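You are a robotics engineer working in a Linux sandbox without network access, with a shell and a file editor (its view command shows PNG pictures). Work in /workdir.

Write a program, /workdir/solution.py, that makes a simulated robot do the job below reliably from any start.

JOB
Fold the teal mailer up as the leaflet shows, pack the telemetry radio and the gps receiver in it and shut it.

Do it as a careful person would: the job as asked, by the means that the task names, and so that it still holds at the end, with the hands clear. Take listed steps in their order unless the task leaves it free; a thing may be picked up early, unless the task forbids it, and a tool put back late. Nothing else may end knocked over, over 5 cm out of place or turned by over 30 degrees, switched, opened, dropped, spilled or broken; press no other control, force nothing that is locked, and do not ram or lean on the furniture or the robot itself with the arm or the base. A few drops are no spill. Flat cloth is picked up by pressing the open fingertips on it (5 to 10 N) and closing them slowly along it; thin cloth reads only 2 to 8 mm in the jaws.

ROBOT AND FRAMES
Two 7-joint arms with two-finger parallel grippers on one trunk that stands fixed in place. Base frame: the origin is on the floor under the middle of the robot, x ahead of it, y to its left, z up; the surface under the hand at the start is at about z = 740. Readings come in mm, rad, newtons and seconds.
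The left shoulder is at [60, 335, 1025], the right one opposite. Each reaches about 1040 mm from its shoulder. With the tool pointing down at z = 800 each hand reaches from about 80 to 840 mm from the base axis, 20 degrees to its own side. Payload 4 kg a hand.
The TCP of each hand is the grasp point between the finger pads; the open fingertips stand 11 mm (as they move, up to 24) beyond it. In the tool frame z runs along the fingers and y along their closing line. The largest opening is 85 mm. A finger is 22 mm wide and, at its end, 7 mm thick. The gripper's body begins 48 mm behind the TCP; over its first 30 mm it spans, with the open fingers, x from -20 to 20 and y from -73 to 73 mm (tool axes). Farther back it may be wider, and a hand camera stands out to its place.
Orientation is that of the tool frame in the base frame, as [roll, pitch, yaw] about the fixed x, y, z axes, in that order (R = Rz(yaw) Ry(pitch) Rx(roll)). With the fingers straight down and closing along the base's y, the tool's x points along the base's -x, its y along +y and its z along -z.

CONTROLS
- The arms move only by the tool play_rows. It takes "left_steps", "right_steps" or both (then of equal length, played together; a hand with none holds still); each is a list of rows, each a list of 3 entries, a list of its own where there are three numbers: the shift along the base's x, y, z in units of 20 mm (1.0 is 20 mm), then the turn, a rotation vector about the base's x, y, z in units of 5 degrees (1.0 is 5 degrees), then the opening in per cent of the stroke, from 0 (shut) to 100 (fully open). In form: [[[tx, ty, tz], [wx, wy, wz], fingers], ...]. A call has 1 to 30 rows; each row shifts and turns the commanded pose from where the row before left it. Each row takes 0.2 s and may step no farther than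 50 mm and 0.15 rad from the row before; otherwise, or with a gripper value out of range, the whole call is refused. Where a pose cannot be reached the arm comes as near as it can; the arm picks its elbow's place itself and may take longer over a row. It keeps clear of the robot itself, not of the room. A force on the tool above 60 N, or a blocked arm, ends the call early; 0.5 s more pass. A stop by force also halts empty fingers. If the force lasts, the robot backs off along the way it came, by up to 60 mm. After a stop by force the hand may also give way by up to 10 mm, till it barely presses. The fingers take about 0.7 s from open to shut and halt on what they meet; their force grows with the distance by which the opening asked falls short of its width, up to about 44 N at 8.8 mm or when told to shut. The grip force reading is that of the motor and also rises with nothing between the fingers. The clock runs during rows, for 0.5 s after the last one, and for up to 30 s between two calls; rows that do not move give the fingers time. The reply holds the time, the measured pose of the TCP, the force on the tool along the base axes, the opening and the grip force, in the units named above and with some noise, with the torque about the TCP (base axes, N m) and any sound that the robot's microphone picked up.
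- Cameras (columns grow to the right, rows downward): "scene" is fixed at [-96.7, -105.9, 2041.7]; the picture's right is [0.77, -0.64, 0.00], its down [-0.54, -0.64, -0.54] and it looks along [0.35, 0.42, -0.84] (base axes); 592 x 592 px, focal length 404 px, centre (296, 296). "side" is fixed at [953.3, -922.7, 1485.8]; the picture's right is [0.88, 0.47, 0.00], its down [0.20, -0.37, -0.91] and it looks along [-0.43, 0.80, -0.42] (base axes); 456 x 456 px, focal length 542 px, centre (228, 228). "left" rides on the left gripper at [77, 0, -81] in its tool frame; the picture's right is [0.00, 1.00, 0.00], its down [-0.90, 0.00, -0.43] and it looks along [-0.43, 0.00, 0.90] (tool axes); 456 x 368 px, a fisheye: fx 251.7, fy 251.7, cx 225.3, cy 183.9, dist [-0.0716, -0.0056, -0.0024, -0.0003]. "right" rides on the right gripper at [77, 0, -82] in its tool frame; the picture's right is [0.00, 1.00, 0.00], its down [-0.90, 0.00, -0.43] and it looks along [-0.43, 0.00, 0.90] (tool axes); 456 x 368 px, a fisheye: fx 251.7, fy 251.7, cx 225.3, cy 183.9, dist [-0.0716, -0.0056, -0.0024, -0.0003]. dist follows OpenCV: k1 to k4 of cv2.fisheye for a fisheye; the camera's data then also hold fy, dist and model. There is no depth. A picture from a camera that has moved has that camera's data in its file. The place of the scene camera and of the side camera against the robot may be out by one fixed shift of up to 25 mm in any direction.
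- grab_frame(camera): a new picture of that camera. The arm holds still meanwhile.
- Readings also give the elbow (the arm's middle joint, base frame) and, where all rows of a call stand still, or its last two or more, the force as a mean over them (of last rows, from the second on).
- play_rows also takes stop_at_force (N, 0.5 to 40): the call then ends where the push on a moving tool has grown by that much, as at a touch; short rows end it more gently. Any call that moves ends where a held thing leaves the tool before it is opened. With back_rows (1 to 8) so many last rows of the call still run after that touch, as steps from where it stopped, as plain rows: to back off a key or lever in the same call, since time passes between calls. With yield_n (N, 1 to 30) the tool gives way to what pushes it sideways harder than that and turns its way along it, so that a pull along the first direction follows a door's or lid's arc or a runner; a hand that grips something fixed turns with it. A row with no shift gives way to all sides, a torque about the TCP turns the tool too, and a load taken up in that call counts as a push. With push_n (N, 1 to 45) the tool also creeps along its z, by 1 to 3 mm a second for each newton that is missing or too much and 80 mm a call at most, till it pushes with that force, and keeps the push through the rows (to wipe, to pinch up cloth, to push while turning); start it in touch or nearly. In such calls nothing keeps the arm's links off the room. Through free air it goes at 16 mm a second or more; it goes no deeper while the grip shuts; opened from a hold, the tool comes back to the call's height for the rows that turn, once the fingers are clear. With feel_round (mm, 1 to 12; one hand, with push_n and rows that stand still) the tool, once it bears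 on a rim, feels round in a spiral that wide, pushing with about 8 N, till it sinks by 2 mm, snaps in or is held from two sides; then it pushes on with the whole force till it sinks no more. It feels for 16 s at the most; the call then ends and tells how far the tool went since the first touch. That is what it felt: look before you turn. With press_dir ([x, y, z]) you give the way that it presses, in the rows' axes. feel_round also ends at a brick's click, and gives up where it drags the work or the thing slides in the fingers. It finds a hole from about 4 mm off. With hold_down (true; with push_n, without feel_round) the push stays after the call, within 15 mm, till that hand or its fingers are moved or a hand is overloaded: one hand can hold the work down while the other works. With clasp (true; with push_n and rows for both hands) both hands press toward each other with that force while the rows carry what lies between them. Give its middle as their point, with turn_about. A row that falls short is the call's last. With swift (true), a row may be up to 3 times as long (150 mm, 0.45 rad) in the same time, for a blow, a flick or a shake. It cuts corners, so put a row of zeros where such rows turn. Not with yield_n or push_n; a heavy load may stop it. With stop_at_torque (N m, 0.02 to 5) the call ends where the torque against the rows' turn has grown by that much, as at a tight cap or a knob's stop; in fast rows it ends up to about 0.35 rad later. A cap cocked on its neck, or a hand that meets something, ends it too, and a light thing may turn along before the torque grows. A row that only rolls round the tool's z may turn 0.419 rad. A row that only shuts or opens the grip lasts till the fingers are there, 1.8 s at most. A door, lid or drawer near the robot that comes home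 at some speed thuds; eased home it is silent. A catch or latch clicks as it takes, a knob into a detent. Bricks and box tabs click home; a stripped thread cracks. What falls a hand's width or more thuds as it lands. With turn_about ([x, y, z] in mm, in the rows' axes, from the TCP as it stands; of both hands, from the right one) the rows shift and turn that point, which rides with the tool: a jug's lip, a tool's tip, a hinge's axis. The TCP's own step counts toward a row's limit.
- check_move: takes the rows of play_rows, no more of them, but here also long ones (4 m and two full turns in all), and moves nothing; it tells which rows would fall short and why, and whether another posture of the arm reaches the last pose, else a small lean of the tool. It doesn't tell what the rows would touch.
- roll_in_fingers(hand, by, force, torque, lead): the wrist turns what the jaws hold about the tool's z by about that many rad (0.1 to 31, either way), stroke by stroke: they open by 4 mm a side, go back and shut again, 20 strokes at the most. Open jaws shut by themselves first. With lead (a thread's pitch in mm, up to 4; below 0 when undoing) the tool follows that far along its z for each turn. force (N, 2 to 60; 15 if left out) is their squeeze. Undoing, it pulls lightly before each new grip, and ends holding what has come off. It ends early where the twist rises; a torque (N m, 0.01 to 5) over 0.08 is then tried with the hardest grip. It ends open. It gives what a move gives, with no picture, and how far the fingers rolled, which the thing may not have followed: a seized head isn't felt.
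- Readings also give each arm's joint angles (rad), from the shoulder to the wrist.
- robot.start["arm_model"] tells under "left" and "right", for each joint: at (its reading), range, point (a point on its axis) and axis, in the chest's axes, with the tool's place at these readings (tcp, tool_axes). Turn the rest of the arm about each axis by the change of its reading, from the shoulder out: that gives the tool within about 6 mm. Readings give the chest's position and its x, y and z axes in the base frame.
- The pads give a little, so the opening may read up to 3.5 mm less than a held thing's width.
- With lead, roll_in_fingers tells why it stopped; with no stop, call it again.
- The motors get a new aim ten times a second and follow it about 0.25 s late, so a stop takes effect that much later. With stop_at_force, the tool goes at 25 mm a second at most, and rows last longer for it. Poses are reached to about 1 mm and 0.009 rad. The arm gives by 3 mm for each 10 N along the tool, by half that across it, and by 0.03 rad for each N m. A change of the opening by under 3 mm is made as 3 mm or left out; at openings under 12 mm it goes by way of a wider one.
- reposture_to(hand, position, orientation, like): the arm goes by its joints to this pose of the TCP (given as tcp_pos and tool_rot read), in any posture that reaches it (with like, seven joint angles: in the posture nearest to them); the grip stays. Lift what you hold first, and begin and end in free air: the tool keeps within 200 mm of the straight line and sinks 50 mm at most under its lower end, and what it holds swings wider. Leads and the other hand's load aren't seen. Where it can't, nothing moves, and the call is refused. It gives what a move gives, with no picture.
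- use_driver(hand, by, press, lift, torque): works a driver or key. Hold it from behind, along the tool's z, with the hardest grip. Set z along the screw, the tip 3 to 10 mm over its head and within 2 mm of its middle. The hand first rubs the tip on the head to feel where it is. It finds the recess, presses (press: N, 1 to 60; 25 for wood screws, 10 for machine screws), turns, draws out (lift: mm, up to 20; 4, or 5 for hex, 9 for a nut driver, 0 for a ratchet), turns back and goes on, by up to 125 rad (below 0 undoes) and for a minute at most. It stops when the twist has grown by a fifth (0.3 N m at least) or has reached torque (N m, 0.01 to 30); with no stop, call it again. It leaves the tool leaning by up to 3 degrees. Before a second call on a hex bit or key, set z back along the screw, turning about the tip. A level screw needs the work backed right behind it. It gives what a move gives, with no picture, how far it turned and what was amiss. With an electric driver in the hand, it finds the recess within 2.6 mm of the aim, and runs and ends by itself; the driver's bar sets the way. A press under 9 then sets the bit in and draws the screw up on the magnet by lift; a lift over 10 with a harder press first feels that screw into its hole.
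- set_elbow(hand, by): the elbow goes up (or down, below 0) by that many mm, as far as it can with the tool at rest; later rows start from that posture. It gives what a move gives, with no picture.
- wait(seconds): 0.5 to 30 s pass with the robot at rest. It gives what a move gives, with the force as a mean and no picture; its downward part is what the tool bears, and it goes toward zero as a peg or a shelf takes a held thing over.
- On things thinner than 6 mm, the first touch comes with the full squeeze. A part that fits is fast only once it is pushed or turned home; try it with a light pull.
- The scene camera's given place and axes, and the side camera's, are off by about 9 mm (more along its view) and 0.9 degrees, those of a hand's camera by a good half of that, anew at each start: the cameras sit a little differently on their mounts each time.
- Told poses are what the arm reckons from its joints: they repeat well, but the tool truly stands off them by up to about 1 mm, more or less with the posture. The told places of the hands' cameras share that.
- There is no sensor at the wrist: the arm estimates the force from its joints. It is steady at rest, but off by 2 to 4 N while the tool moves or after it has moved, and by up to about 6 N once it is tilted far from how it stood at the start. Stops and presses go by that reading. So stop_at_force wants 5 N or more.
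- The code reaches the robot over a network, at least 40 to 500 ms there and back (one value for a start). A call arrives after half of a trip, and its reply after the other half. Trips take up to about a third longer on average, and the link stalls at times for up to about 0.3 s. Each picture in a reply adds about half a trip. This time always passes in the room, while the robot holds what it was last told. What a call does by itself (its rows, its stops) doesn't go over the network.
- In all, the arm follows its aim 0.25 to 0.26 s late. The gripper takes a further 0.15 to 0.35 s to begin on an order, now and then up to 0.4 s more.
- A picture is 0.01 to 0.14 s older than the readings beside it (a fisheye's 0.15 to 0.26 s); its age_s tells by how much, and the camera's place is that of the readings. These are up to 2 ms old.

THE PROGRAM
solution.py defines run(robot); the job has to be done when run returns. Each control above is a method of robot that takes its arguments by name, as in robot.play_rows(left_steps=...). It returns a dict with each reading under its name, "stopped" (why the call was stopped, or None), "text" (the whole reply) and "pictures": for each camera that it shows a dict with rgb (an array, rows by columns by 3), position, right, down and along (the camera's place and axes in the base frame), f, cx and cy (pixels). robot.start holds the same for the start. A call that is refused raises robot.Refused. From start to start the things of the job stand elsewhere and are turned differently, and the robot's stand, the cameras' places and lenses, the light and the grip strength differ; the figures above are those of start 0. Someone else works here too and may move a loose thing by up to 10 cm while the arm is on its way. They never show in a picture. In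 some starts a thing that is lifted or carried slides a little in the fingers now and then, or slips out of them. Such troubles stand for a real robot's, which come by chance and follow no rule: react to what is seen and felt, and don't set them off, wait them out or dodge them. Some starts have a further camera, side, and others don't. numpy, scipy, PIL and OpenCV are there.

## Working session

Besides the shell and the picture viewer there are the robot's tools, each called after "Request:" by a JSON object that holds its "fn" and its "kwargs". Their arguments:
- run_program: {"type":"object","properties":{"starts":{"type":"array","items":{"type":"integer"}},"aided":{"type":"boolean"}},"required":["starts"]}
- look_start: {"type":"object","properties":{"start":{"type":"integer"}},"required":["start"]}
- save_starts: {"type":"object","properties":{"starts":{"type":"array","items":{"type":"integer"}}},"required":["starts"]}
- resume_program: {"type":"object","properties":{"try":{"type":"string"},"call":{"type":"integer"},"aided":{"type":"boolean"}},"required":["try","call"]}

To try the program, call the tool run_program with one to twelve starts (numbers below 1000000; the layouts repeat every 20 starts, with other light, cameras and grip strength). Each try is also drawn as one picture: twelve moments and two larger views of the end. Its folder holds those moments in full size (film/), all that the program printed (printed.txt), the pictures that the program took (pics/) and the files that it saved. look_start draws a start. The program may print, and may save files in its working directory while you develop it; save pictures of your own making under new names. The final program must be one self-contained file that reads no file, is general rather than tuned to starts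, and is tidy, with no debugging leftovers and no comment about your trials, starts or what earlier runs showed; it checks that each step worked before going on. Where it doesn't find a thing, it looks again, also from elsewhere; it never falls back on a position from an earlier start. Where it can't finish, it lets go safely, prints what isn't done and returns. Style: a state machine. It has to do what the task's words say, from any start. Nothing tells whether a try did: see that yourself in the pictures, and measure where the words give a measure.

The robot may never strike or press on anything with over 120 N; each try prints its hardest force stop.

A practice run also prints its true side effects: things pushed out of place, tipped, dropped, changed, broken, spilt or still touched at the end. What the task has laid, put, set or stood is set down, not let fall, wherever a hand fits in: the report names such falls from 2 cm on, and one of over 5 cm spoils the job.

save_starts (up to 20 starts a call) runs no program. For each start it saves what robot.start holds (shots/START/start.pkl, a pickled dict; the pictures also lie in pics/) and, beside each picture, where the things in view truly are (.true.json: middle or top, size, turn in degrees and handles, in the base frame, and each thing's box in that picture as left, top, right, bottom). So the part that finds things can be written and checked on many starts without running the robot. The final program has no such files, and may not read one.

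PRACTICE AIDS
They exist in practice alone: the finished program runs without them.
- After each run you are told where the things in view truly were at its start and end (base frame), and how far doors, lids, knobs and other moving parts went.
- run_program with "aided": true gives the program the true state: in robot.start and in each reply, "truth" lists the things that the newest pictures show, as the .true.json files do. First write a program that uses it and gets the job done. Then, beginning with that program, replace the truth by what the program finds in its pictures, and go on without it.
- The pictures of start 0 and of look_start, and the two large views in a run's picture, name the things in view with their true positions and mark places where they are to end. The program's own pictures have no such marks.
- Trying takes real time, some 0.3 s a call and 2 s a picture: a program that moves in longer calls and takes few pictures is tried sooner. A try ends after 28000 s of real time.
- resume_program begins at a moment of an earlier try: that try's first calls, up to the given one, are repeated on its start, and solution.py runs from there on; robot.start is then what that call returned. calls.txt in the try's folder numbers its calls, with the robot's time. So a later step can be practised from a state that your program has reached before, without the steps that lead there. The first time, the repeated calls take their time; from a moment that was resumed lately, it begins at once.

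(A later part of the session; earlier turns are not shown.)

```bash
cd /workdir; cat src/d_bench.py
```

```text
from c_sight import *
# ---------------------------------------------------------------- the bench and the loose things

CELL = 5.0
GRID = np.stack(np.meshgrid(np.arange(-650, 651, CELL), np.arange(100, 1001, CELL)), axis=-1)


def lifted(points, z):
    return np.concatenate([points, np.full(points.shape[:-1] + (1,), float(z))], axis=-1)


def on_grid(field, points):
    cells = (np.asarray(points, float)[..., :2] - GRID[0, 0]) / CELL
    values = ndimage.map_coordinates(field.astype(np.float32), cells.reshape(-1, 2).T[::-1], order=1)
    return values.reshape(cells.shape[:-1])


def footprint(shape):
    mask = np.zeros(GRID.shape[:2], np.uint8)
    for hull in shape.points(HULLS):
        cv2.fillPoly(mask, [np.round((hull[0, :, :2] - GRID[0, 0]) / CELL).astype(np.int32)], 1)
    return mask > 0


def distance_to(mask, cell=CELL):
    return ndimage.distance_transform_edt(~mask) * cell


def parts_of(mask, least):
    labels, count = ndimage.label(mask)
    return [labels == k for k in np.flatnonzero(np.bincount(labels.ravel()) >= least) if k > 0]


def convex(mask):
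    hull = cv2.convexHull(np.argwhere(mask)[:, ::-1].astype(np.int32))
    return cv2.fillConvexPoly(np.zeros(mask.shape, np.uint8), hull, 1) > 0


def vote(views, feature, points, shown=lambda view: np.ones(view.teal.shape)):
    """The share of the views that show a feature at each point."""
    yes = seen = 0
    for view in views:
        pixels = view.project(points)
        visible = view.read(shown(view), pixels)
        yes, seen = yes + visible * view.read(feature(view), pixels), seen + visible
    return yes / np.maximum(seen, min(len(views), 2.5))


def unhidden(view):
    return ~ndimage.binary_dilation(view.rgb.max(axis=2) < 0.3 * view.level, iterations=5)


def plain(view):
    return view.bare & (ndimage.gaussian_gradient_magnitude(np.log(view.rgb.min(axis=2) + 20), 1.0) < 0.018)


def blackish(view):
    return np.clip((0.85 - view.rgb.max(axis=2) / view.level) / 0.3, 0, 1) * view.neutral


class Bench:
    """For each spot, how far it lies within the table's edges, and how far from what must not be touched."""

    def __init__(self, views, shape):
        self.blank, ground = distance_to(footprint(shape)), lifted(GRID, 0)
        self.plain = vote(views, plain, ground, unhidden) > 0.55
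        self.printed = (vote(views, lambda view: view.teal, ground, unhidden) > 0.4) & (self.blank > 20)
        table = convex(self.stretch(self.plain))
        self.inland = distance_to(~table) - distance_to(table)
        self.mark_clutter([])

    def stretch(self, mask):
        """The wide parts of a mask that adjoin the blank."""
        cores = [part for part in parts_of(distance_to(~mask) > 22, 60) if self.blank[part].min() < 45]
        if not cores:
            raise Trouble('no bare table is seen round the mailer')
        return distance_to(np.logical_or.reduce(cores)) <= 27

    def mark_clutter(self, items):
        free = self.plain | (self.blank <= 12) | (self.inland <= 12)
        for item in items:
            free |= item.distance(GRID) < 20
        clutter = parts_of((self.inland > 12) & ~self.stretch(free) | self.printed, 60)
        self.clear = distance_to(np.logical_or.reduce(clutter)) if clutter else np.full(free.shape, 999.0)


Kind = namedtuple('Kind', 'name width back front')
RADIO = Kind('telemetry radio', 32.0, 29.5, 65.5)
GPS = Kind('gps receiver', 52.0, 26.0, 26.0)
ITEM_HEIGHT = 15.0


class Item(namedtuple('Item', 'kind pose')):
    """A thing to pack. Its pose is the middle of its body and the heading of its antenna, if it has one."""

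    def distance(self, points):
        local = placed(points, inverse(self.pose))
        radius = self.kind.width / 2
        along = local[..., 0] - np.clip(local[..., 0], radius - self.kind.back, self.kind.front - radius)
        return np.hypot(along, local[..., 1]) - radius


def spot_receiver(views, grid, cell, allowed):
    """The receiver is a dark disc with something else round it."""
    steps = cell * np.arange(-round(36 / cell), round(36 / cell) + 1)
    radius = np.hypot(*np.meshgrid(steps, steps))
    disc, ring = (radius < 26) * (radius + 10), (radius > 27) * (radius < 35.0)
    images, scores = [], []
    for view in views:
        pixels = view.project(grid)
        images.append(view.read(blackish(view), pixels))
        scores.append(cv2.filter2D(images[-1], -1, disc / disc.sum())
                      - cv2.filter2D(np.where(view.sees(pixels), images[-1], 1), -1, ring / ring.sum()))
    score = np.sort(scores, axis=0)[-3:].mean(axis=0) * allowed
    if score.max() < 0.42:
        return None
    peak = np.unravel_index(score.argmax(), score.shape)
    best = np.argsort([image[peak] for image in scores])[-3:]
    span = np.linalg.norm(grid - grid[peak], axis=-1)
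    blob = (np.mean([images[k] for k in best], axis=0) > 0.5) & (span < 42) | (span < 18)
    blob = distance_to(distance_to(~ndimage.binary_fill_holes(blob), cell) > 12, cell) < 12
    return vec(*grid[blob][:, :2].mean(axis=0), 0)


def spot_radio(views, grid, cell, allowed):
    """The radio is an orange oblong with a black antenna at one end."""
    mask = ndimage.binary_closing((vote(views, lambda view: view.orange, grid) > 0.5) & allowed, iterations=2)
    candidates = []
    for part in parts_of(ndimage.binary_fill_holes(mask), 1000 / cell ** 2):
        points = grid[part][:, :2]
        spread, axes = np.linalg.eigh(np.cov(points.T))
        wrong = np.abs(np.log(np.sqrt(12 * spread) / (RADIO.width + 2, 2 * RADIO.back + 2))).sum()
        candidates.append((wrong, *points.mean(axis=0), heading(axes[:, 1])))
    if not candidates or min(candidates)[0] > 0.6:
        return None
    pose = vec(*min(candidates)[1:])
    ends = placed([[(way * k, 0, grid[0, 0, 2]) for k in range(36, 62, 2)] for way in (1, -1)], pose)
    ahead, behind = vote(views, blackish, ends).sum(axis=1)
    return vec(*pose[:2], wrap(pose[2] + 180 * (behind > ahead)))


def spot(views, kind, centre, reach, bench, rest=0.0):
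    """Find an item within some reach of a point, lying at some height over the table."""
    cell = max(1.0, reach / 200)
    steps = np.arange(-reach, reach, cell)
    grid = lifted(np.stack(np.meshgrid(centre[0] + steps, centre[1] + steps), axis=-1), rest + ITEM_HEIGHT / 2)
    pose = (spot_radio if kind == RADIO else spot_receiver)(views, grid, cell, on_grid(bench.inland, grid) > 0)
    return None if pose is None else Item(kind, pose)


# ---------------------------------------------------------------- where to work

SHOULDER, WRIST_BEHIND_TIP = vec(335, 60, 285), 333.0
BLANK = Shape(vec(0, 0, 0), {})
BLANK_MIDDLE, BLANK_RADIUS = vec(0, 50), 233.0


def strain(way, side):
    """By how much a pose has the wrist too far from the shoulder or too near to it."""
    span = np.linalg.norm(way.tip - way.axes[:, 2] * WRIST_BEHIND_TIP - SHOULDER * (side, 1, 1))
    return max(span - 708, 290 - span, 0)


def shortfall(field, points, margin):
    return float(np.maximum(margin - on_grid(field, points), 0).max())


def outline(shape):
    return np.concatenate([hull[0, ::2, :2] for hull in shape.points(HULLS)])


def poses_between(start, end):
    """The blank's poses on its way, turning about its middle."""
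    a, b, angle = placed(BLANK_MIDDLE, start), placed(BLANK_MIDDLE, end), wrap(end[2] - start[2])
    count = int(max(np.linalg.norm(b - a) / 10, abs(angle) / 3)) + 2
    return [about(a + k * (b - a), start[2] + k * angle) for k in np.linspace(0, 1, count)]


def about(middle, angle):
    return vec(*(middle - placed(BLANK_MIDDLE, (0, 0, angle))), wrap(angle))


def lid_station(bench):
    """Where the blank lies, and which hand works, while the lid is raised from beyond its far edge."""
    rim = np.concatenate([outline(BLANK), [(x, 305) for x in range(-80, 81, 40)]])

    def cost(choice):
        side, pose = choice
        ways = {side: Way((-45, 290, 0), stance()), -side: Way((141, -23, 0), stance(45, 0, 180))}
        faults = (shortfall(bench.clear, placed(rim, pose), 12)
                  + shortfall(bench.inland, placed([(-side * 141, -45), (side * 88, -30)], pose), 10)
                  + sum(strain(way.on(hand).placed(pose), hand) for hand, way in ways.items()))
        return 5 * faults + 0.15 * abs(pose[0]) + 0.2 * abs(pose[1] - 400) + 2 * abs(pose[2])

    return min(((side, vec(x, y, -side * angle)) for side in HAND for x in range(-180, 181, 20)
                for y in range(320, 481, 10) for angle in (-6, 0, 6, 12, 18)), key=cost)


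def wall_station(bench):
    """Where the mailer stands while its walls are folded, with table under the fingertips round it."""
    def cost(pose):
        faults = (shortfall(bench.clear, placed([(x, y) for x in (-250, 0, 250) for y in (0, 150)], pose), 25)
                  + shortfall(bench.inland, placed([(-240, 0), (240, 0), (-50, -128), (50, -128)], pose), 8))
        return 5 * faults + 0.15 * abs(pose[0]) + 0.5 * abs(pose[1] - 495) + 2 * abs(pose[2])

    return min((vec(x, y, angle) for x in range(-120, 121, 10) for y in range(465, 536, 10)
                for angle in range(-12, 13, 4)), key=cost)


def route(bench, shape, goal):
    """Poses to slide the mailer through: straight there, or by way of a spot with room to turn."""
    def room(start, end):
        return min(on_grid(bench.clear, outline(Shape(pose, shape.angles))).min() for pose in poses_between(start, end))

    if abs(wrap(goal[2] - shape.pose[2])) < 15 or room(shape.pose, goal) >= min(20, room(shape.pose, shape.pose)):
        return [goal]
    middle = (placed(BLANK_MIDDLE, shape.pose) + placed(BLANK_MIDDLE, goal)) / 2
    faults = np.maximum(BLANK_RADIUS + 25 - bench.clear, 0) + np.maximum(150 - bench.inland, 0)
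    hub = GRID.reshape(-1, 2)[np.argmin(5 * faults + np.linalg.norm(GRID - middle, axis=-1))]
    return [about(hub, shape.pose[2]), about(hub, goal[2]), goal]


def elbow_room(shape, legs, stations):
    """For each spot, the room left by the mailer's way and by the fingers round it at its stations."""
    poses = [pose for start, end in zip([shape.pose] + legs, legs) for pose in poses_between(start, end)]
    swept = np.logical_or.reduce([footprint(Shape(pose, shape.angles)) for pose in poses + [shape.pose]])
    worked = np.logical_or.reduce([footprint(Shape(pose, shape.angles)) for pose in stations])
    return np.minimum(distance_to(swept) - 20, distance_to(worked) - 45)
```

```bash
cd /workdir; tail -40 runs/044_start2/log.txt | cut -c1-220; ls runs/044_start2 | head; ls runs/044_start2/pics | tail -12
```

```text
  look pose(-91.8,506.2,7.1) err(0.2,0.2,0.0) F=84/83? cpu1.4
#134 269s bend inner right 
  look pose(-91.5,507.4,7.0) err(-0.1,0.4,-0.0) RI=22/20 cpu1.4
#148 298s bend inner left 
  look pose(-91.8,508.7,7.4) err(0.2,-0.3,0.0) LI=22/20 cpu1.4
#162 323s fold ears left 
  look pose(-91.6,513.2,5.0) err(-0.0,0.4,0.1) F=71/71? B=67/68 LFE=98/99 LBE=95/93 cpu2.2
#186 378s right walls left 
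  look pose(-92.0,514.2,4.5) err(0.2,0.2,0.1) F=84/83? B=81/83 LID=4/1 cpu1.3
#206 423s slide (-90,495,12)
  look pose(-91.6,498.8,10.3) err(0.4,0.4,0.0)  cpu1.3
#215 441s roll wall left 
    #232 l(-85,23,16) F(1,-4,31) w16.1  heard: click, click
  look pose(-91.2,500.2,9.6) err(1.0,0.2,-0.2)  cpu0.4
#239 492s fold ears right 
  look pose(-90.4,498.9,9.0) err(0.3,1.0,-0.1) RFE=95/93? RBE=92/97 cpu0.7
#260 542s roll wall right 
    #274 r(84,27,16) F(1,-2,23) w16.1  heard: click, click
  look pose(-90.9,497.8,8.6) err(-0.9,0.8,0.2)  cpu0.3
#281 591s pack telemetry radio 
  picked cam1 lean12 w31.9 tel(-440,535,2) err(-2,0,0) z8 t0 gps(211,804,0) err(-1,-3,0) z8 t0
    #288 l(-160,-9,73) F(0,2,2) w22.3  stopped in row 14 (left hand): the held thing left the tool
  TROUBLE Trouble('the telemetry radio has slipped out of the fingers')
  look pose(-90.5,497.2,8.6) err(-0.5,0.2,0.2)  cpu0.3
#293 610s survey 
  survey pose(-90.2,497.1,8.3) err(-0.3,0.3,-0.1)  tel(-251,469,-50) err(0,1,-2) z8 t0 lid -1 (-180,400,0) wall (-90,495,12)
#304 624s survey 
  survey pose(-90.0,497.0,8.4) err(-0.0,0.2,-0.0)  tel(-251,469,-48) err(0,0,0) z8 t0 lid -1 (-180,400,0) wall (-90,495,12)
#315 635s survey 
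  survey pose(-90.0,497.1,8.4) err(-0.1,0.3,0.0)  tel(-251,468,-49) err(0,0,-1) z8 t0 lid -1 (-180,400,0) wall (-90,495,12)
#326 647s survey 
  survey pose(-89.6,497.2,8.5) err(0.3,0.3,0.1)  tel(-251,469,-48) err(0,1,0) z8 t0 lid -1 (-180,400,0) wall (-90,495,12)
#337 659s survey 
  survey pose(-90.4,497.2,8.5) err(-0.4,0.4,0.1)  tel(-251,469,-49) err(0,0,-1) z8 t0 lid -1 (-180,400,0) wall (-90,495,12)
#348 670s survey 
  survey pose(-90.4,497.2,8.5) err(-0.4,0.4,0.1)  tel(-251,469,-47) err(0,1,1) z8 t0 lid -1 (-180,400,0) wall (-90,495,12)
#359 681s survey 
  survey pose(-90.1,497.1,8.4) err(-0.1,0.2,0.0)  tel(-251,469,-49) err(0,0,-1) z8 t0 lid -1 (-180,400,0) wall (-90,495,12)
#370 693s survey 
final 693s B=89 F=89 LBE=89 LFE=89 LI=93 LID=0 LO=89 LT=86 LW=0 RBE=89 RFE=89 RI=89 RO=89 RT=89 RW=-7 T=19
calls.txt
film
film.png
log.txt
pics
printed.txt
shots.pkl
solution.py
states.pkl
404_right.json
404_right.png
405_left.json
405_left.png
412_right.json
412_right.png
413_left.json
413_left.png
415_right.json
415_right.png
416_left.json
416_left.png
```

```bash
cd /workdir; cat dev/wrap.py; cat dev/show.py
```

```text
"""dev wrapper: logs estimates against truth, saves views and job states"""
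import sys,pickle,os,time,copy,traceback; sys.path[:0]=['/workdir/dev','/workdir/src']
from vt import *
import f_job; from f_job import *
SHORT={'front':'F','back':'B','lid':'LID','tuck':'T'}
for s,S in((1,'R'),(-1,'L')): SHORT.update({(a,s):S+b for a,b in(('front ear','FE'),('back ear','BE'),('outer','O'),('top','T'),('inner','I'),('wing','W'))})
def ii(v): return '('+','.join('%d'%round(a) for a in v)+')'
def f1(v): return '('+','.join('%.1f'%a for a in v)+')'
class Proxy:
    def __init__(s,robot,f):
        s.r=robot; s.f=f; s.n=0; s.start=robot.start; s.Refused=robot.Refused; s.T={}; s.last={}; s.job=None; s.truth(robot.start); s.verbose=False; s.t=0
    def truth(s,r):
        t=things(r.get('truth'))
        if t: s.last=t; s.T.update(t)
    def __getattr__(s,name):
        def call(**k):
            s.n+=1; r=getattr(s.r,name)(**k); s.truth(r); s.t=r.get('time_s',s.t)
            extra=[l.replace('; the commanded pose is now the measured one','').replace('the force on the tool changed by as much as was asked','touch').split('; the commanded')[0][:150] for l in r['text'].split('\n') if l and not l.startswith(('time_s','left_','right_','chest','left joints','right joints','head pan','stops so far'))]
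            if name!='grab_frame' and (extra or s.verbose and s.job.performing):
                J=s.job; out=[]
                for sd in HAND:
                    if HAND[sd]+'_steps' in k or extra and 'heard' not in extra[0] and J.arms.aim[sd].tip[2]<70:
                        old=J.arms.state; J.arms.state=r; w=J.arms.measured(sd); F=J.arms.force(sd); J.arms.state=old
                        pose=J.shape.pose if J.shape else (0,0,0)
                        out.append('%s%s F%s w%.1f'%(HAND[sd][0],ii(w.placed(inverse(pose)).tip),ii(F),w.gap))
                print('    #%d'%s.n,*out,s.changes() if s.verbose else '',*extra,file=s.f,flush=True)
            return r
        return call
    def changes(s):
        A=fix_truth(s.last,s.T)[1]; old=s.__dict__.setdefault('shown',{}); ch={k:v for k,v in A.items() if abs(v-old.get(k,0))>2}; old.update(ch)
        p=fix_truth(s.last,s.T)[0]; d=None if p is None else placed(p[:2],inverse(s.job.shape.pose))
        return ' '.join('%s=%d'%(SHORT[k],v) for k,v in ch.items())+('' if p is None else ' |%d,%d,%d'%tuple(np.round([*d,wrap(p[2]-s.job.shape.pose[2])])))
def true_items(T):
    out={}
    for kind in(RADIO,GPS):
        t=T.get(kind.name)
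        if t:
            c=bench(t['centre']); out[kind]=(c,wrap(t['yaw']+90),t['tilt'])
    return out
class DevJob(Job):
    performing=False
    def log(s,*a): print(*a,file=s.px.f,flush=True)
    def view(s,side):
        pic=s.arms.picture(side); s.shots.append(dict(pic=pic,side=side,n=s.px.n,state=s.state,truth=dict(s.px.last),T=dict(s.px.T),mount=s.mounts[side].copy(),shape=s.shape,worked=dict(s.worked),way=s.arms.aim[side]))
        return View(pic,side,s.mounts[side])
    def perform(s,side,moves,afresh=True):
        k=s.cfg.get('split',{}).get(s.state[0])
        if k and s.px.verbose:
            moves=[Move(m.ways[i:i+k],m.step,m.pause*(i+k>=len(m.ways))) for m in moves for i in range(0,len(m.ways),k)]
        s.performing=True; Job.perform(s,side,moves,afresh); s.performing=False
    def compare(s,names):
        tp,A,fresh=fix_truth(s.px.last,s.px.T)
        names=[k for k in PANELS if k in names or (k in fresh and abs(A[k]-s.shape.angle(k))>(5 if k in('back','lid','front') else 10))]
        return 'pose%s'%f1(s.shape.pose)+('' if tp is None else ' err%s'%f1((*(s.shape.pose-tp)[:2],wrap(s.shape.pose[2]-tp[2]))))+' '+' '.join('%s=%d%s'%(SHORT[k],s.shape.angle(k),('/%d' if k in fresh else '/%d?')%A[k] if k in A else '') for k in names)
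    def look(s,hopeful=True):
        w=list(s.worked); t=time.process_time()
        try: Job.look(s,hopeful)
        finally: s.log('  look',s.compare(w),'cpu%.1f'%(time.process_time()-t))
    def items_line(s):
        T=true_items(s.px.T); out=[]
        for k,it in s.items.items():
            out.append(k.name[:3]+ii(it.pose))
            if k in s.packed: out.append('in'+ii((*placed(it.pose[:2],inverse(s.shape.pose)),wrap(it.pose[2]-s.shape.pose[2]))))
            if k in T:
                c=placed((18.0*(k==RADIO),0),it.pose); out.append('err%s z%d t%d'%(ii((*(c-T[k][0][:2]),(wrap(2*(it.pose[2]-T[k][1]))/2)*(k==RADIO))),T[k][0][2],T[k][2]))
        return ' '.join(out)
    def survey(s):
        Job.survey(s); s.log('  survey',s.compare([]),s.items_line(),'lid',s.lid_side,ii(s.lid_pose),'wall',ii(s.wall_pose))
    def pick(s,kind,*a):
        r=Job.pick(s,kind,*a); s.log('  picked cam%d lean%d w%.1f'%(*r,s.arms.width(a[0])),s.items_line()); return r
    def pack(s,k): Job.pack(s,k); s.log('  packed',s.items_line())
    def park(s,k): Job.park(s,k); s.log('  parked',s.items_line())
    def recover(s):
        s.log('  TROUBLE',repr(sys.exc_info()[1])[:200]); Job.recover(s)
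    def decide(s):
        r=Job.decide(s)
        keep={k:v for k,v in s.__dict__.items() if k not in('arms','px','shots','views','cfg','saved')}
        s.saved[s.px.n]=pickle.dumps(dict(job={**keep,'state':r},aim=s.arms.aim,T=s.px.T))
        s.log('#%d %ds'%(s.px.n,s.px.t),describe(r) if r else 'END', ii(s.legs[0]) if r==('slide',) else '')
        s.px.verbose=bool(r) and r[0] in s.cfg.get('verbose',())
        if r and (r[0] in s.cfg.get('stop',()) or describe(r) in s.cfg.get('stop',())): return None
        return r
def dev_run(robot,**cfg):
    f=open('log.txt','w'); px=Proxy(robot,f); J=DevJob(px); J.px=px; px.job=J; J.shots=[]; J.cfg=cfg; J.saved={}
    if cfg.get('resume'):
        cand=cfg['resume'] if isinstance(cfg['resume'],list) else [cfg['resume']]
        def when(c): return [float(l.split()[1]) for l in open(glob.glob(f'/workdir/runs/{c[0]}*/calls.txt')[0]) if l.split()[0]==str(c[1])][0]
        folder,n=min(cand,key=lambda c:abs(when(c)-robot.start['time_s'])); old=pickle.load(open(glob.glob(f'/workdir/runs/{folder}*/states.pkl')[0],'rb')); d=pickle.loads(old[n]); J.saved={k:v for k,v in old.items() if k<=n}
        J.__dict__.update({k:v for k,v in d['job'].items() if k!='performing'}); J.arms.aim=d['aim']; px.T={**d['T'],**px.T}; px.n=n; J.log('resumed',n,J.state)
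        if 'left_tcp_pos' not in J.arms.state: J.arms.wait(0.5)
        px.verbose=J.state[0] in cfg.get('verbose',())
        if cfg.get('hook'): cfg['hook'](J)
    try: J.run()
    except Exception: J.log(traceback.format_exc())
    finally:
        J.log('final %ds'%px.t,' '.join('%s=%d'%(SHORT[k],v) for k,v in sorted(true_angles(px.T).items(),key=lambda a:SHORT[a[0]])))
        pickle.dump(J.shots,open('shots.pkl','wb')); pickle.dump(J.saved,open('states.pkl','wb'))
"""show.py run n1 n2 ...: views (by call number, nearest) with the fitted/true outline"""
import sys; sys.path.insert(0,'/workdir/dev')
from wrap import *
def load(run): return pickle.load(open((glob.glob(f'/workdir/runs/{run}/shots.pkl') or glob.glob(f'/workdir/runs/{run}*/shots.pkl'))[0],'rb'))
def tshape(s):
    p,A,_=fix_truth(s['truth'],s['T']); return None if p is None else Shape(p,A)
def draw(s,shape=None,k=1.5,crop=None):
    v=View(s['pic'],s['side'],s['mount']); im=cv2.resize(s['pic']['rgb'][...,::-1].copy(),None,fx=k,fy=k,interpolation=cv2.INTER_CUBIC)
    if shape is not None:
        for h in shape.points(HULLS): cv2.polylines(im,[np.round(((v.project(h[0])+.5)*k-.5)*8).astype(np.int32)],True,(0,0,255),1,cv2.LINE_AA,3)
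    cv2.putText(im,'#%d %s'%(s['n'],HAND[s['side']]),(5,20),0,.6,(255,0,255),2)
    return im
def tile(ims,cols):
    ims=ims+[np.zeros_like(ims[0])]*(-len(ims)%cols); return np.vstack([np.hstack(ims[i:i+cols]) for i in range(0,len(ims),cols)])
if __name__=='__main__':
    S=load(sys.argv[1]); ims=[]; k=float(os.environ.get('K',1.3))
    for a in sys.argv[2:]:
        s=min(S,key=lambda s:abs(s['n']-int(a))); ims.append(draw(s,tshape(s) if os.environ.get('T') else None,k))
    cv2.imwrite('/workdir/v/a.png',tile(ims,2 if len(ims)<5 else 3))
```

```bash
cd /workdir; K=1.1 python3 dev/show.py 044_start2 298 299 301 302
```

```text
(no output)
```

View /workdir/v/a.png

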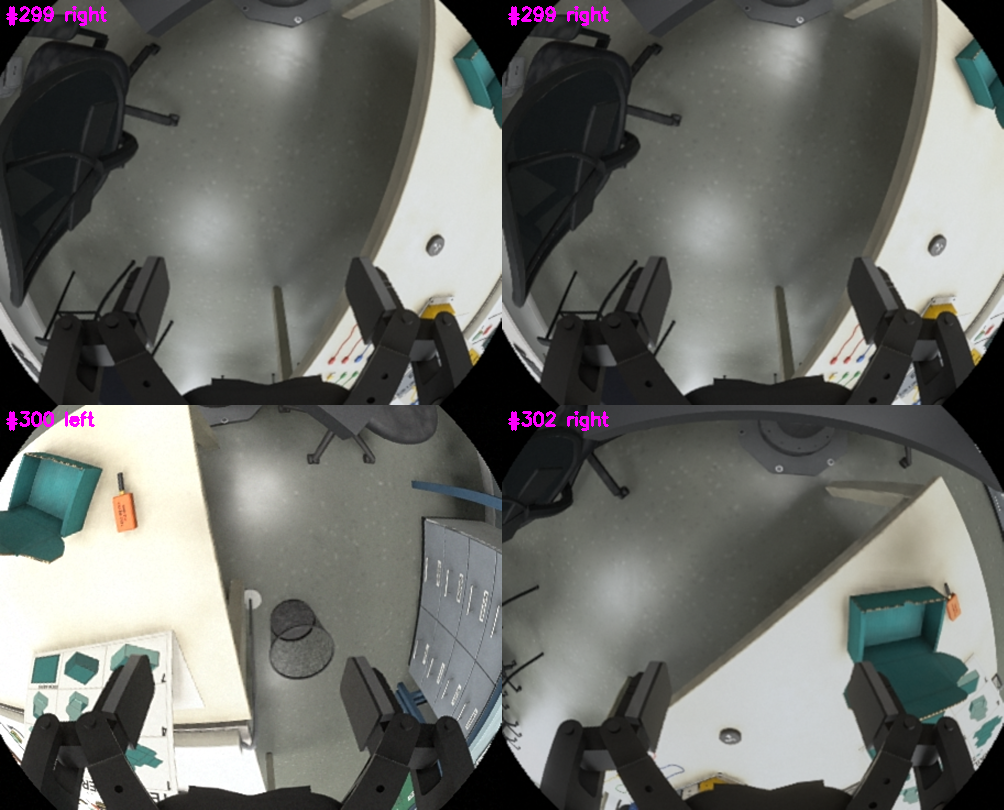

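```bash
cd /workdir; ./lf 044_start11 'fold first wing' 'XXXX' 150 | head -70; echo; ./lf 044_start12 'fold first wing' 'XXXX' 150 | head -40
```

```text
#305 686s fold first wing 
  look pose(-0.2,512.3,-4.6) err(0.1,0.5,-0.0) LW=101/101 cpu0.5
#324 729s fold wing and tuck 
  look pose(-2.0,512.8,-4.9) err(0.2,0.8,-0.2) T=42/42 RW=102/103 cpu0.6
#356 797s shut lid 
    #357 r(89,-33,129) F(0,-3,1) w0.0 LW=101 LBE=89 LI=91 LT=88 LO=89 T=42 B=89 F=89 RFE=89 LFE=89 RW=103 RO=89 RT=90 RI=88 RBE=89 |0,-1,0
    #362 l(-30,70,226) F(1,1,1) w60.5  |0,0,0
    #363 l(-29,70,198) F(2,1,2) w60.5  |0,0,0
    #364 l(-30,-17,76) F(1,1,2) w49.1 LID=71 T=88 RW=107 |4,13,-7
    #366 r(175,-16,110) F(0,0,0) w0.0 T=75 RW=103 |5,19,-8
    #368 l(-30,-33,80) F(1,1,2) w42.8 T=62 |3,12,-4
    #369 l(-30,-53,60) F(-1,0,8) w65.3 LID=86 T=47 |2,8,-3
    #370  |2,8,-3
    #371 l(-30,-54,135) F(1,0,1) w64.0 LID=50 |0,3,-1
  look pose(-1.5,514.5,-5.9) err(-0.3,-1.3,-0.1) LID=51/50? T=47/48 cpu0.4
#374 838s shut lid 
    #375 r(90,-32,130) F(0,-2,1) w0.0  |0,1,0
    #380 l(-31,71,227) F(2,1,2) w60.1 LID=56 T=63 |-7,7,0
    #381 l(-29,70,197) F(1,1,2) w60.1  |-7,7,0
    #382 l(-29,-19,77) F(-1,-2,7) w49.1 LID=86 T=47 B=91 |-7,7,0
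    #384 r(175,-15,109) F(-1,-1,1) w0.0  |-7,7,0
    #386 l(-29,-33,81) F(0,0,1) w44.5 LID=79 T=50 |-8,6,1
    #387 l(-29,-52,59) F(0,1,8) w65.7 LID=86 |-8,3,1
    #388  |-8,3,1
    #389 l(-29,-53,135) F(1,0,0) w64.4 LID=53 |-9,0,2
  look pose(-10.7,514.7,-3.8) err(-0.4,-0.9,-0.1) LID=54/53 T=48/49 cpu0.4
#392 876s shut lid 
    #393 r(90,-32,129) F(1,-2,1) w0.0  |0,1,0
    #399 l(-30,70,227) F(1,2,1) w60.5 LID=58 T=62 |-7,6,0
    #400 l(-30,70,197) F(1,1,1) w60.5  |-7,6,0
    #401 l(-29,-19,77) F(-1,-1,6) w49.1 LID=86 T=45 |-7,6,0
    #403 r(174,-15,110) F(0,0,1) w0.0  |-7,6,-1
    #405 l(-30,-33,80) F(0,0,1) w44.5 LID=79 T=50 |-7,6,0
    #406 l(-29,-52,59) F(0,1,9) w65.3 LID=86 T=47 |-6,3,0
    #407  |-6,3,0
    #408 l(-30,-53,136) F(0,2,1) w64.0 LID=53 |-7,1,1
  look pose(-18.3,514.9,-3.1) err(-0.4,-1.5,-0.1) LID=54/53 T=48/49 cpu0.4
#411 914s shut lid 
    #412 r(89,-32,130) F(1,-1,1) w0.0  |0,1,0
    #417 l(-31,70,227) F(2,1,1) w60.1 LID=59 T=60 |-2,4,0
    #418 l(-29,71,197) F(2,2,0) w60.1  |-2,4,0
    #419 l(-29,-19,76) F(-2,-2,6) w49.1 LID=86 T=47 |-2,5,0
    #421 r(175,-15,110) F(0,0,1) w0.0  |-2,5,0
    #423 l(-29,-32,79) F(1,1,0) w43.9  |-4,0,2
    #424 l(-29,-51,59) F(-1,-1,7) w65.7 T=50 |-5,-2,2
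    #425  |-5,-2,2
    #426 l(-30,-52,136) F(0,0,0) w64.4 LID=53 |-5,-4,3
  look pose(-23.9,510.2,-0.4) err(-0.2,-1.2,-0.0) LID=54/53 T=50/51? cpu0.4
#429 952s shut lid 
    #430 r(89,-32,129) F(2,-1,0) w0.0  |0,1,0
    #435 l(-29,70,227) F(0,1,0) w60.5 LID=58 T=61 |-7,6,-1
    #436 l(-30,70,196) F(1,1,1) w60.5  |-7,5,-1
    #437 l(-29,-19,77) F(1,0,4) w48.8 LID=86 T=47 |-7,5,-1
    #439 r(174,-16,110) F(-1,0,1) w0.0  |-7,5,-1
    #441 l(-30,-32,80) F(0,2,1) w43.9  |-10,-2,2
    #442 l(-30,-52,59) F(-1,2,7) w65.3 T=50 |-11,-4,2
    #443  |-11,-4,2
    #444 l(-30,-53,136) F(0,2,-1) w64.0 LID=53 |-12,-6,3
  look pose(-35.9,503.6,2.8) err(-0.4,-1.0,-0.2) LID=54/53 T=51/51 cpu0.4
#447 990s shut lid 
final 990s B=91 F=90 LBE=89 LFE=89 LI=91 LID=53 LO=89 LT=88 LW=100 RBE=89 RFE=89 RI=88 RO=89 RT=90 RW=103 T=51

#297 717s fold first wing 
  look pose(-2.5,503.9,-4.1) err(-0.3,0.0,0.2) LW=101/100 cpu0.5
#316 760s fold wing and tuck 
  look pose(-5.0,505.2,-5.0) err(-0.2,0.4,-0.1) T=54/53 RW=103/103 cpu0.7
#347 829s shut lid 
    #348 r(91,-32,129) F(0,-1,-1) w0.0 LW=100 LBE=89 LI=90 LT=88 LO=89 T=53 B=89 RI=87 RT=92 RFE=89 RO=89 RBE=89 LFE=89 F=89 RW=103 |0,0,0
    #353 l(-30,70,228) F(-2,1,0) w60.5  |0,0,0
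    #354 l(-30,70,196) F(0,0,0) w60.5  |0,0,0
    #355 l(-30,-20,75) F(-3,-2,6) w49.2 T=109 LID=67 |0,3,-2
    #357 r(175,-15,110) F(-1,0,-2) w0.0 T=103 |0,9,-2
    #359 l(-29,-33,79) F(0,1,0) w43.9  |-1,2,1 stopped in row 3 (left hand): the held thing left the tool
    #360 l(-30,-33,80) F(0,1,0) w43.9  |-1,2,1
    #361 l(-30,-53,57) F(0,1,4) w64.8 T=90 LID=88 |-2,-3,2
    #362  |-2,-3,2
    #363 l(-30,-53,136) F(0,0,0) w64.3  |-2,-3,2
  look pose(-7.8,501.4,-3.3) err(-0.8,-1.1,-0.3) LID=88/88? T=90/90? cpu0.4
#366 870s press lid 
  look pose(-7.7,501.3,-3.2) err(-0.7,-1.2,-0.2) LID=90/91? cpu0.3
#373 890s END 
final 890s B=91 F=89 LBE=89 LFE=89 LI=90 LID=91 LO=89 LT=88 LW=100 RBE=89 RFE=89 RI=87 RO=89 RT=91 RW=103 T=88
```

```bash
cd /workdir; cat src/e_strokes.py
```

```text
from d_bench import *
# ---------------------------------------------------------------- strokes, in the mailer's frame

Move = namedtuple('Move', 'ways step pause')
POST = eye(vec(0, 10, 20), stance(42, 0, 180), 385)
FRONT = eye(vec(90, 40, 60), stance(32, -40, -125), 330)
CORNER = Way((200, -25, 160), stance(12, 0, -105))
WALL_X, WALL_TOP = 84.5, 61.7


def move(*ways, step=40.0, pause=0.0):
    return Move(list(ways), step, pause)


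def standing(x, y, axes, gap=0.0, height=CARD):
    """The pose in which the fingertips' lowest corner rests on a surface."""
    return Way((x, y, height + tip_radius(axes, UP, gap)), axes, gap)


def touching(angles, name, x, y, axes, clear=0.0):
    """The pose in which the shut fingertips touch a panel's underside."""
    point, normal = underside(angles, name, x, y)
    return Way(point + normal * (tip_radius(axes, normal) + clear), axes)


def hooking(angles, name, x, y, axes, gap, clear=0.0):
    """The pose in which the finger nearer to the front wall touches a panel's underside."""
    point, normal = underside(angles, name, x, y)
    back = axes[:, 1] * np.sign(axes[1, 1])
    stand_off = FINGER_HALF_WIDTH * abs(normal @ axes[:, 0]) + FINGER_THICKNESS / 2 * abs(normal @ back) + clear
    return Way(point + normal * stand_off + back * (gap + FINGER_THICKNESS) / 2, axes, gap)


def pry(hinge, out, length, axes, gap, bite, top):
    """Bear on the cut edge of a flat panel and rise, so that friction lifts it and its crease takes a set."""
    hinge, out = vec(*hinge, -2.3), vec(*out, 0)

    def edge(angle):
        reach = FINGER_HALF_WIDTH + (length - bite) * cosd(angle)
        return Way(hinge + out * reach + UP * (length - bite / 2 + 2) * sind(angle), axes, gap)

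    start, away = Way(hinge + out * (length + 17), axes, gap), edge(top).by(*30 * out)
    return [move(start.by(z=90)), move(start.by(z=15), start), move(edge(0), edge(0), step=8),
            move(*map(edge, np.linspace(0, top, 8)[1:]), step=15), move(away.by(z=5), away.by(z=70))]


def lift_tuck():
    return [move(Way((150, 200, 150), stance(), 70))] + pry((0, 217.5), (0, 1), 52.5, stance(), 70, 14, 45) + [
        move(Way((200, 200, 150), stance(), 70))]


def lift_front():
    return pry((14, -54), (0, -1), 58.5, stance(), 70, 21, 46)


def lift_side():
    return pry((151, 0), (1, 0), 60, stance(camera=180), 0, 12, 50)


def fold_back(dwell):
    """Swing the lid up by its raised edge, slide down its back and overbend the back wall.

    The way down is a zigzag, so that friction acts along the creases and does not buckle the lid's.
    """
    axes, x = stance(), -45

    def edge(angle):
        height = CARD / 2 + 213.6 * sind(angle + 4.3) - 16 - angle / 10
        return Way((x, 54 + 207.6 * cosd(angle + 4.3) + FINGER_HALF_WIDTH, max(1, height)), axes)

    def face(angle, radius, aside=0):
        return touching({'back': angle}, 'back', x + aside, 54 + radius, axes)

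    over = ((90, 190), (100, 188), (110, 185), (115, 172, 80), (119, 156), (122, 136, 80), (125, 112), (128, 84, 80),
            (135, 46))
    back = (130, 60), (122, 110), (115, 160), (103, 185), (90, 190), (72, 190)
    return [move(Way((150, 200, 150), axes), Way((x, 290, 80), axes)), move(Way((x, 287, 1), axes)),
            move(*map(edge, (0, 3, 6, 10, 15, 20)), step=10), move(*map(edge, (28, 36, 44, 52, 60, 70, 80)), step=16),
            move(*(face(*at) for at in over), step=25), move(face(150, 46), step=5, pause=dwell),
            move(*(face(*at) for at in back), step=25),
            move(Way((x, 130, 250), axes), Way((220, 60, 250), axes))]


def fold_front(dwell):
    axes, x = stance(12, -90), 35
    low = tip_radius(axes, UP) + 1

    def edge(angle):
        return Way((x, -62.1 - 54.5 * cosd(angle), max(low, 58.5 * sind(angle) - 12.65)), axes)

    def face(angle):
        return touching({'front': angle}, 'front', x, -100, axes)

    return [move(Way((x, -140, 90), axes)), move(Way((x, -140, 40), axes), Way((x, -128, low), axes)),
            move(*map(edge, (14, 25, 40, 55, 70)), *map(face, (85, 100, 115, 130)), step=10),
            move(face(150), step=5, pause=dwell), move(*map(face, (130, 110, 90, 70)), step=15),
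            move(Way((x + 60, -110, 120), stance()))]


def fold_ear(angles, end, dwell):
    """Swing the ear of the front or the back wall in, and overbend it."""
    name = end + ' ear', RIGHT

    def face(angle, clear=0.0):
        if end == 'front':
            return touching({**angles, name: angle}, name, 117, -76, stance(8), clear)
        return touching({**angles, name: angle}, name, 120, 73, stance(np.interp(angle, (50, 100), (50, 38)), 10 - angle / 3), clear)

    start, last = face(0, 10), face(60)
    come = [start.by(20, -10, 80)] if end == 'front' else [start.by(120, -40, 110), start.by(60, 10, 50)]
    leave = Way(last.tip + (30, -10, 80), stance()) if end == 'front' else Way(last.tip + (60, -20, 70), stance(20))
    return [move(*come), move(start),
            move(*map(face, (0, 20, 40, 60, 80, 100, 120, 140, 155, 168)), step=10, pause=dwell),
            move(*map(face, (150, 125, 100, 75, 60)), step=15), move(leave)]


def right_back(angles, top):
    """Push the back wall upright again, by the top of the lid."""
    def face(angle, clear=0.0):
        return touching({'back': angle, 'tuck': 15}, 'tuck', 45, 234, axes, clear)

    axes = stance(30, 0, -110)
    start, last = face(min(angles['back'] - 4, 72), 10), face(76)
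    return [move(Way((200, 10, 200), axes), Way((190, start.tip[1], 230), axes), start.by(50, 0, 20)), move(start),
            move(face(80), face(90), face(top + 6), step=12, pause=3), move(last, step=25),
            move(last.by(40, 0, 50), Way((190, 80, 230), axes), Way((200, -30, 170), axes))]


def right_front(angles, top):
    def face(angle, clear=0.0):
        return touching({'front': angle}, 'front', 55, -96, stance(8), clear)

    start, last = face(min(angles['front'] - 6, 70), 8), face(74)
    return [move(start.by(20, 0, 80)), move(start), move(face(80), face(top), step=8, pause=3),
            move(last, last.by(20, 0, 80), step=20)]


def rolled(outer, curl):
    """The three creases of a side wall, as the top and the inner wall share a curl between them."""
    top = min(curl / 5, 12) + max(0, curl - 140) * 1.95
    return {('outer', RIGHT): outer, ('top', RIGHT): top, ('inner', RIGHT): curl - top}


def roll_side():
    """Raise the side wall by its edge, back it with the outer finger and curl it over with the inner one."""
    def across(lean):
        return vec(cosd(lean), 0, -sind(lean))

    def edge(outer, bite=7):
        axes = stance(34)
        point = underside(rolled(outer, 20), ('inner', RIGHT), 211 - bite, 0)[0]
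        tip = point + axes[:, 2] * min(14 + outer / 2, 20) + across(34) * 8
        return Way((tip[0], 0, max(tip[2], tip_radius(axes, UP) + 1)), axes)

    def inner_finger(outer, curl, lean, radius):
        point, normal = underside(rolled(outer, curl), ('inner', RIGHT), 154.2 + radius, 0)
        return point + normal * FINGER_THICKNESS / 2 * abs(normal @ across(lean))

    def pushing(outer, curl, lean, gap, radius):
        tip = inner_finger(outer, curl, lean, radius) + across(lean) * (gap + FINGER_THICKNESS) / 2
        return Way(tip, stance(lean), gap)

    def pinching(curl, height, radius=43):
        lean = 30.0
        for _ in range(4):
            inner, outer = inner_finger(90, curl, lean, radius), vec(89.7 + 3.6 * cosd(lean), 0, height)
            lean = np.degrees(np.arctan2(inner[2] - outer[2], outer[0] - inner[0]))
        return Way((inner + outer) / 2, stance(lean), np.linalg.norm(outer - inner) - FINGER_THICKNESS)

    start = edge(0, -12)
    rising = ((52, 30, 28, 0, 38), (62, 36, 28, 20, 36), (68, 40, 28, 45, 36), (72, 42, 28, 72, 36),
              (76, 45, 42, 72, 38), (82, 50, 54, 72, 40))
    curling = (75, 31), (90, 33), (105, 33), (120, 31), (135, 29), (148, 27, 41), (160, 25, 40), (170, 23, 39)
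    return [move(start.by(10, 0, 120)), move(start.by(5, 0, 20), start),
            move(*map(edge, (0, 5, 10, 20, 30, 40)), step=10),
            move(*(pushing(*at) for at in rising), pinching(60, 28), step=6),
            move(*(pinching(*at) for at in curling), step=5)]


SADDLE = Way((WALL_X, 25, 31), stance(43, -90), 16)


def straddle_wall():
    """Squeeze the doubled wall, then lean over till the palm lies on its top."""
    shut = Way((WALL_X, 0, 22), stance(10, -90))
    return [move(*[shut] * 5), move(*[shut.by(gap=16)] * 2), move(SADDLE), move(SADDLE.by(z=-17), step=3)]


def seat_wall(depth):
    """Under the palm's load, squeeze the tabs past their slots and let them slide back in."""
    down = SADDLE.by(z=-depth)
    return [move(down, down, step=3), move(*[down.by(gap=0)] * 3), move(*[down] * 3)]


def leave_wall():
    return [move(SADDLE.by(z=-33), step=2, pause=2),
            move(SADDLE.by(z=-5), SADDLE.by(z=-5, gap=30), Way((WALL_X, 5, 95), stance(20, -90), 30), step=20)]


def pinch_wall():
    over = Way((WALL_X, -5, 32), stance(12, -90), 30)
    return [move(over.by(0, -10, 68)), move(over, over.by(gap=0), over.by(z=-3, gap=0), step=25)]


def wall_corner(lean, x=89.5):
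    """Fingertips on the front end of a finished wall, with the wrist leant away from the lid."""
    return standing(x, -32, stance(lean, -85), height=WALL_TOP)


UPRIGHT = 89.5
WING_AXES = stance(72, 0, 180)


def wing_hook(angle, clear=0.0):
    return hooking({'back': UPRIGHT, ('wing', RIGHT): angle}, ('wing', RIGHT), 110, 158, WING_AXES, 62, clear)


def fold_wing(dwell):
    """Swing the wing forward and pinch it flat against the lid."""
    start, pinch = wing_hook(-35, 6), Way((47, 53, 106), WING_AXES)
    return [move(start.by(70, 5, 20)), move(start),
            move(*(wing_hook(angle) for angle in range(0, 141, 20)), step=10),
            move(*[pinch.by(2, -3, gap=24)] * 2, *[pinch] * 3, step=10, pause=dwell)]


def leave_wing():
    return [move(Way((49, 49, 106), WING_AXES, 30), *(wing_hook(angle) for angle in (140, 115, 90, 70)), step=15),
            move(Way((200, 50, 150), WING_AXES, 62))]


TUCK_AXES = stance(12, 0, 180)


def tuck_hook(angle, x, gap=60, clear=0.0):
    return hooking({'back': UPRIGHT, 'tuck': angle}, 'tuck', x, 254, TUCK_AXES, gap, clear)


def fold_tuck(dwell):
    start, last = tuck_hook(0, 28, clear=8), tuck_hook(40, 28)
    return [move(Way((180, 0, 200), stance(20, 0, -135), 60), Way((130, 100, 260), TUCK_AXES, 60), start.by(z=45)),
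            move(start), move(*(tuck_hook(a, 28) for a in (20, 40, 60, 80, 100, 112)), step=10, pause=dwell),
            move(*(tuck_hook(a, 28) for a in (90, 65, 40)), last.by(z=40), step=15),
            move(Way((190, -20, 240), stance(20, 0, -150), 60))]


def lid_axes(lean):
    return turn((1, 0, 0), lean) @ TUCK_AXES


def lower_lid():
    """Hold the tuck flap bent under the lid between the fingers, and lead it in behind the front wall."""
    def wedge(lid, tuck, lean):
        axes, bent = lid_axes(lean), {'back': UPRIGHT, 'lid': lid, 'tuck': tuck}
        back = axes[:, 1] * np.sign(axes[1, 1])
        flap = underside(bent, 'tuck', 30, 255.5)[0]
        point, normal = underside(bent, 'lid', 30, 150)
        gap = (point - flap) @ normal / (back @ normal)
        return Way(flap + back * gap / 2, axes, gap)

    start = tuck_hook(40, 30)
    arc = ((12, 121, -6), (20, 121, -2), (30, 121, 4), (40, 121, 10), (50, 121, 16), (56, 121, 19), (61, 121, 22),
           (66, 118, 23))
    return [move(Way((170, 50, 230), stance(35, 0, 180), 60), start.by(z=30)), move(start),
            move(*(tuck_hook(a, 30, 60 - (a - 55) / 3) for a in (55, 70, 85, 100)),
                 wedge(3, 112, -5), wedge(6, 120, -8), *(wedge(*at) for at in arc), step=8)]


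def sink_lid():
    """With the tuck flap started, open the fingers and push the lid on down with the rear one."""
    def top(lid, lean, along, gap):
        axes = lid_axes(lean)
        point = underside({'back': UPRIGHT, 'lid': lid}, 'lid', 30, 113 + along)[0]
        return Way(point - axes[:, 1] * np.sign(axes[1, 1]) * gap / 2, axes, gap)

    last = top(90, 12, 76, 64)
    return [move(*[top(69, 20, 72, 44)] * 2, step=8),
            move(top(75, 12, 76, 50), top(80, 12, 76, 58), top(85, 12, 76, 64), last, step=6, pause=1),
            move(last.by(z=80))]
```

```bash
cd /workdir; ./lf 044_start13 'fold first wing' 'XXXX' 150 | head -62; for s in 3 4 5 6 9 10; do ./lf 044_start$s 'fold wing and tuck' 'press lid' 130 | grep -E 'look|w49|w48|w6[45]' | grep -v '  |' ; echo; done
```

```text
#321 684s fold first wing 
  look pose(-1.1,511.0,-3.6) err(0.8,-0.3,-0.1) LW=102/100 cpu0.6
#340 727s fold wing and tuck 
  look pose(-3.8,511.2,-3.3) err(0.1,-0.1,0.2) T=41/41 RW=103/103 cpu0.6
#372 798s shut lid 
    #373 r(90,-33,129) F(-1,2,1) w0.0 RI=88 RBE=89 RT=90 RW=103 RO=89 LFE=89 F=89 LO=89 LT=88 RFE=89 LI=90 B=89 LBE=89 LW=100 T=41 |0,0,0
    #378 l(-32,70,226) F(-1,1,2) w60.1  |0,0,0
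    #379 l(-29,70,196) F(-1,0,1) w60.1  |0,0,0
    #380 l(-29,-18,76) F(-1,-1,4) w48.4 RW=106 LID=74 T=81 |3,14,-7
    #382 r(175,-15,110) F(-2,3,0) w0.0 RW=103 T=71 |7,19,-10
    #384 l(-29,-33,80) F(-2,1,1) w43.7 LID=72 T=59 |6,12,-7
    #385 l(-29,-51,60) F(-2,1,9) w65.7 LID=86 T=43 |6,7,-6
    #386  |6,7,-6
    #387 l(-29,-53,136) F(-1,1,2) w64.5 LID=50 T=46 |4,3,-4
  look pose(0.6,512.8,-7.8) err(-0.1,-1.2,-0.0) LID=51/50? T=45/46 cpu0.4
#390 837s shut lid 
    #391 l(-89,-32,129) F(-2,0,2) w0.0  |0,1,0
    #397 r(31,70,227) F(-2,1,-3) w60.5 LID=58 T=59 |7,8,0
    #398 r(29,70,195) F(-2,2,-2) w60.5  |7,8,0
    #399 r(28,-19,77) F(-1,1,8) w49.3 LID=86 T=42 |7,8,0
    #401 l(-174,-15,110) F(-2,0,1) w0.0  |7,9,0
    #403 r(29,-33,79) F(-1,1,0) w44.3 LID=82 |10,2,-2
    #404 r(29,-51,58) F(-1,1,10) w65.7 LID=86 T=45 |10,0,-3
    #405  |10,0,-3
    #406 r(29,-52,135) F(-1,2,-2) w63.9 LID=53 T=47 |11,-2,-2
  look pose(11.7,508.0,-10.5) err(0.3,-1.2,-0.2) LID=55/53 T=47/47 cpu0.4
#409 879s slide (0,505,0)
  look pose(4.1,518.0,-3.1) err(0.1,-0.2,0.1)  cpu0.3
#418 897s slide (0,505,0)
  look pose(2.3,523.5,-1.8) err(0.3,0.5,0.2)  cpu0.3
#427 914s slide (0,505,0)
  look pose(1.3,528.7,-1.2) err(0.3,0.5,0.0)  cpu0.8
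#437 934s slide (0,505,0)
  look pose(1.0,535.6,-1.4) err(0.1,0.3,0.2)  cpu0.9
#446 952s slide (0,505,0)
  look pose(0.6,542.5,-1.5) err(0.6,0.1,0.1)  cpu0.9
#456 972s slide (0,505,0)
  look pose(0.4,548.6,-1.0) err(0.4,0.2,-0.0)  cpu0.8
#466 991s slide (0,505,0)
  look pose(1.0,556.0,-1.5) err(0.3,0.4,0.1)  cpu0.9
#476 1011s slide (0,505,0)
  look pose(2.0,563.4,-1.8) err(0.2,-0.5,0.1)  cpu0.9
#486 1032s slide (0,505,0)
  look pose(3.2,570.8,-2.0) err(0.6,-0.2,0.0)  cpu0.9
#496 1052s slide (0,505,0)
  look pose(3.7,576.6,-2.0) err(0.4,0.3,0.2)  cpu0.9
#506 1072s slide (0,505,0)
  look pose(4.0,584.0,-1.9) err(0.3,0.6,0.2)  cpu0.9
#516 1093s slide (0,505,0)
  look pose(3.8,589.3,-1.5) err(0.4,0.5,0.1)  cpu1.0
#526 1114s slide (0,505,0)
  look pose(4.9,594.9,-2.4) err(0.7,0.1,0.1)  cpu1.0
#536 1134s slide (0,505,0)
  look pose(4.7,601.9,-2.0) err(0.6,-0.1,-0.0)  cpu1.0
#546 1153s slide (0,505,0)
  look pose(3.6,609.1,-0.9) err(0.5,0.1,-0.2)  cpu0.9
#556 1175s slide (0,505,0)
  look pose(4.2,615.2,-0.6) err(0.5,0.2,0.1)  cpu1.0
#566 1196s slide (0,505,0)
  look pose(5.2,621.0,-1.3) err(0.8,0.0,0.1)  cpu1.0
#576 1216s slide (0,505,0)
  look pose(5.7,629.7,-0.7) err(0.4,-0.3,-0.1)  cpu0.8
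  look pose(-2.1,500.6,-2.2) err(-1.1,0.2,0.1) T=54/55 RW=107/103 cpu0.7
    #384 l(-30,-18,78) F(-1,-2,7) w49.5 LID=63 T=112 |1,3,-1
    #390 l(-30,-53,57) F(0,1,5) w64.8 LID=87 T=92 |-1,-11,2
  look pose(-4.2,489.7,-0.6) err(-0.9,-0.3,0.1) LID=86/87? T=89/91? cpu0.4

  look pose(-4.0,513.1,-4.3) err(0.8,0.8,-0.1) T=41/42 RW=104/103 cpu0.6
    #404 l(-28,-19,76) F(0,-2,1) w48.6 T=104 LID=70 |-1,4,-2
    #409 l(-28,-53,56) F(1,0,2) w64.0 T=89 LID=89 |-1,-3,-1
  look pose(-3.9,510.8,-5.2) err(1.4,0.2,0.2) LID=87/89? T=89/89? cpu0.4

  look pose(-4.5,507.3,-6.1) err(-0.0,0.2,-0.2) T=41/41 RW=104/103 cpu0.6
    #415 l(-30,-52,56) F(2,2,2) w64.8 LID=89 T=90 |-3,-7,2
  look pose(-8.3,499.4,-4.0) err(-0.3,-0.8,-0.1) LID=88/89? T=90/90? cpu0.4

  look pose(-3.6,500.8,-4.0) err(0.2,0.8,-0.0) T=49/49 RW=101/103 cpu0.6
    #425 l(-31,-18,78) F(0,-2,5) w49.7 LID=65 T=109 |0,4,-2
    #431 l(-30,-53,57) F(1,4,2) w64.7 LID=87 T=91 |0,-9,-1
  look pose(-4.1,491.2,-4.3) err(0.8,0.0,0.2) LID=87/88? T=89/91? cpu0.4

  look pose(-3.2,508.0,-7.9) err(0.6,0.0,-0.2) T=56/57 RW=101/103 cpu0.6
    #354 l(-30,-19,77) F(-2,-4,4) w49.6 LID=66 T=108 |0,4,-2
    #359 l(-30,-53,57) F(0,0,1) w64.9 LID=89 T=90 |-2,-6,1
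  look pose(-6.4,501.2,-6.5) err(0.2,-0.8,-0.0) LID=87/89? T=89/90? cpu0.4

  look pose(-4.4,502.2,-4.2) err(-1.2,-0.1,0.0) T=53/54 RW=108/103 cpu0.6
    #389 l(-30,-18,78) F(0,-2,1) w49.9 LID=63 T=109 |1,4,-2
    #395 l(-30,-53,57) F(1,-2,3) w64.9 LID=87 T=91 |-1,-9,1
  look pose(-6.6,491.9,-3.2) err(-0.2,-0.5,-0.2) LID=86/88? T=89/91? cpu0.4
```

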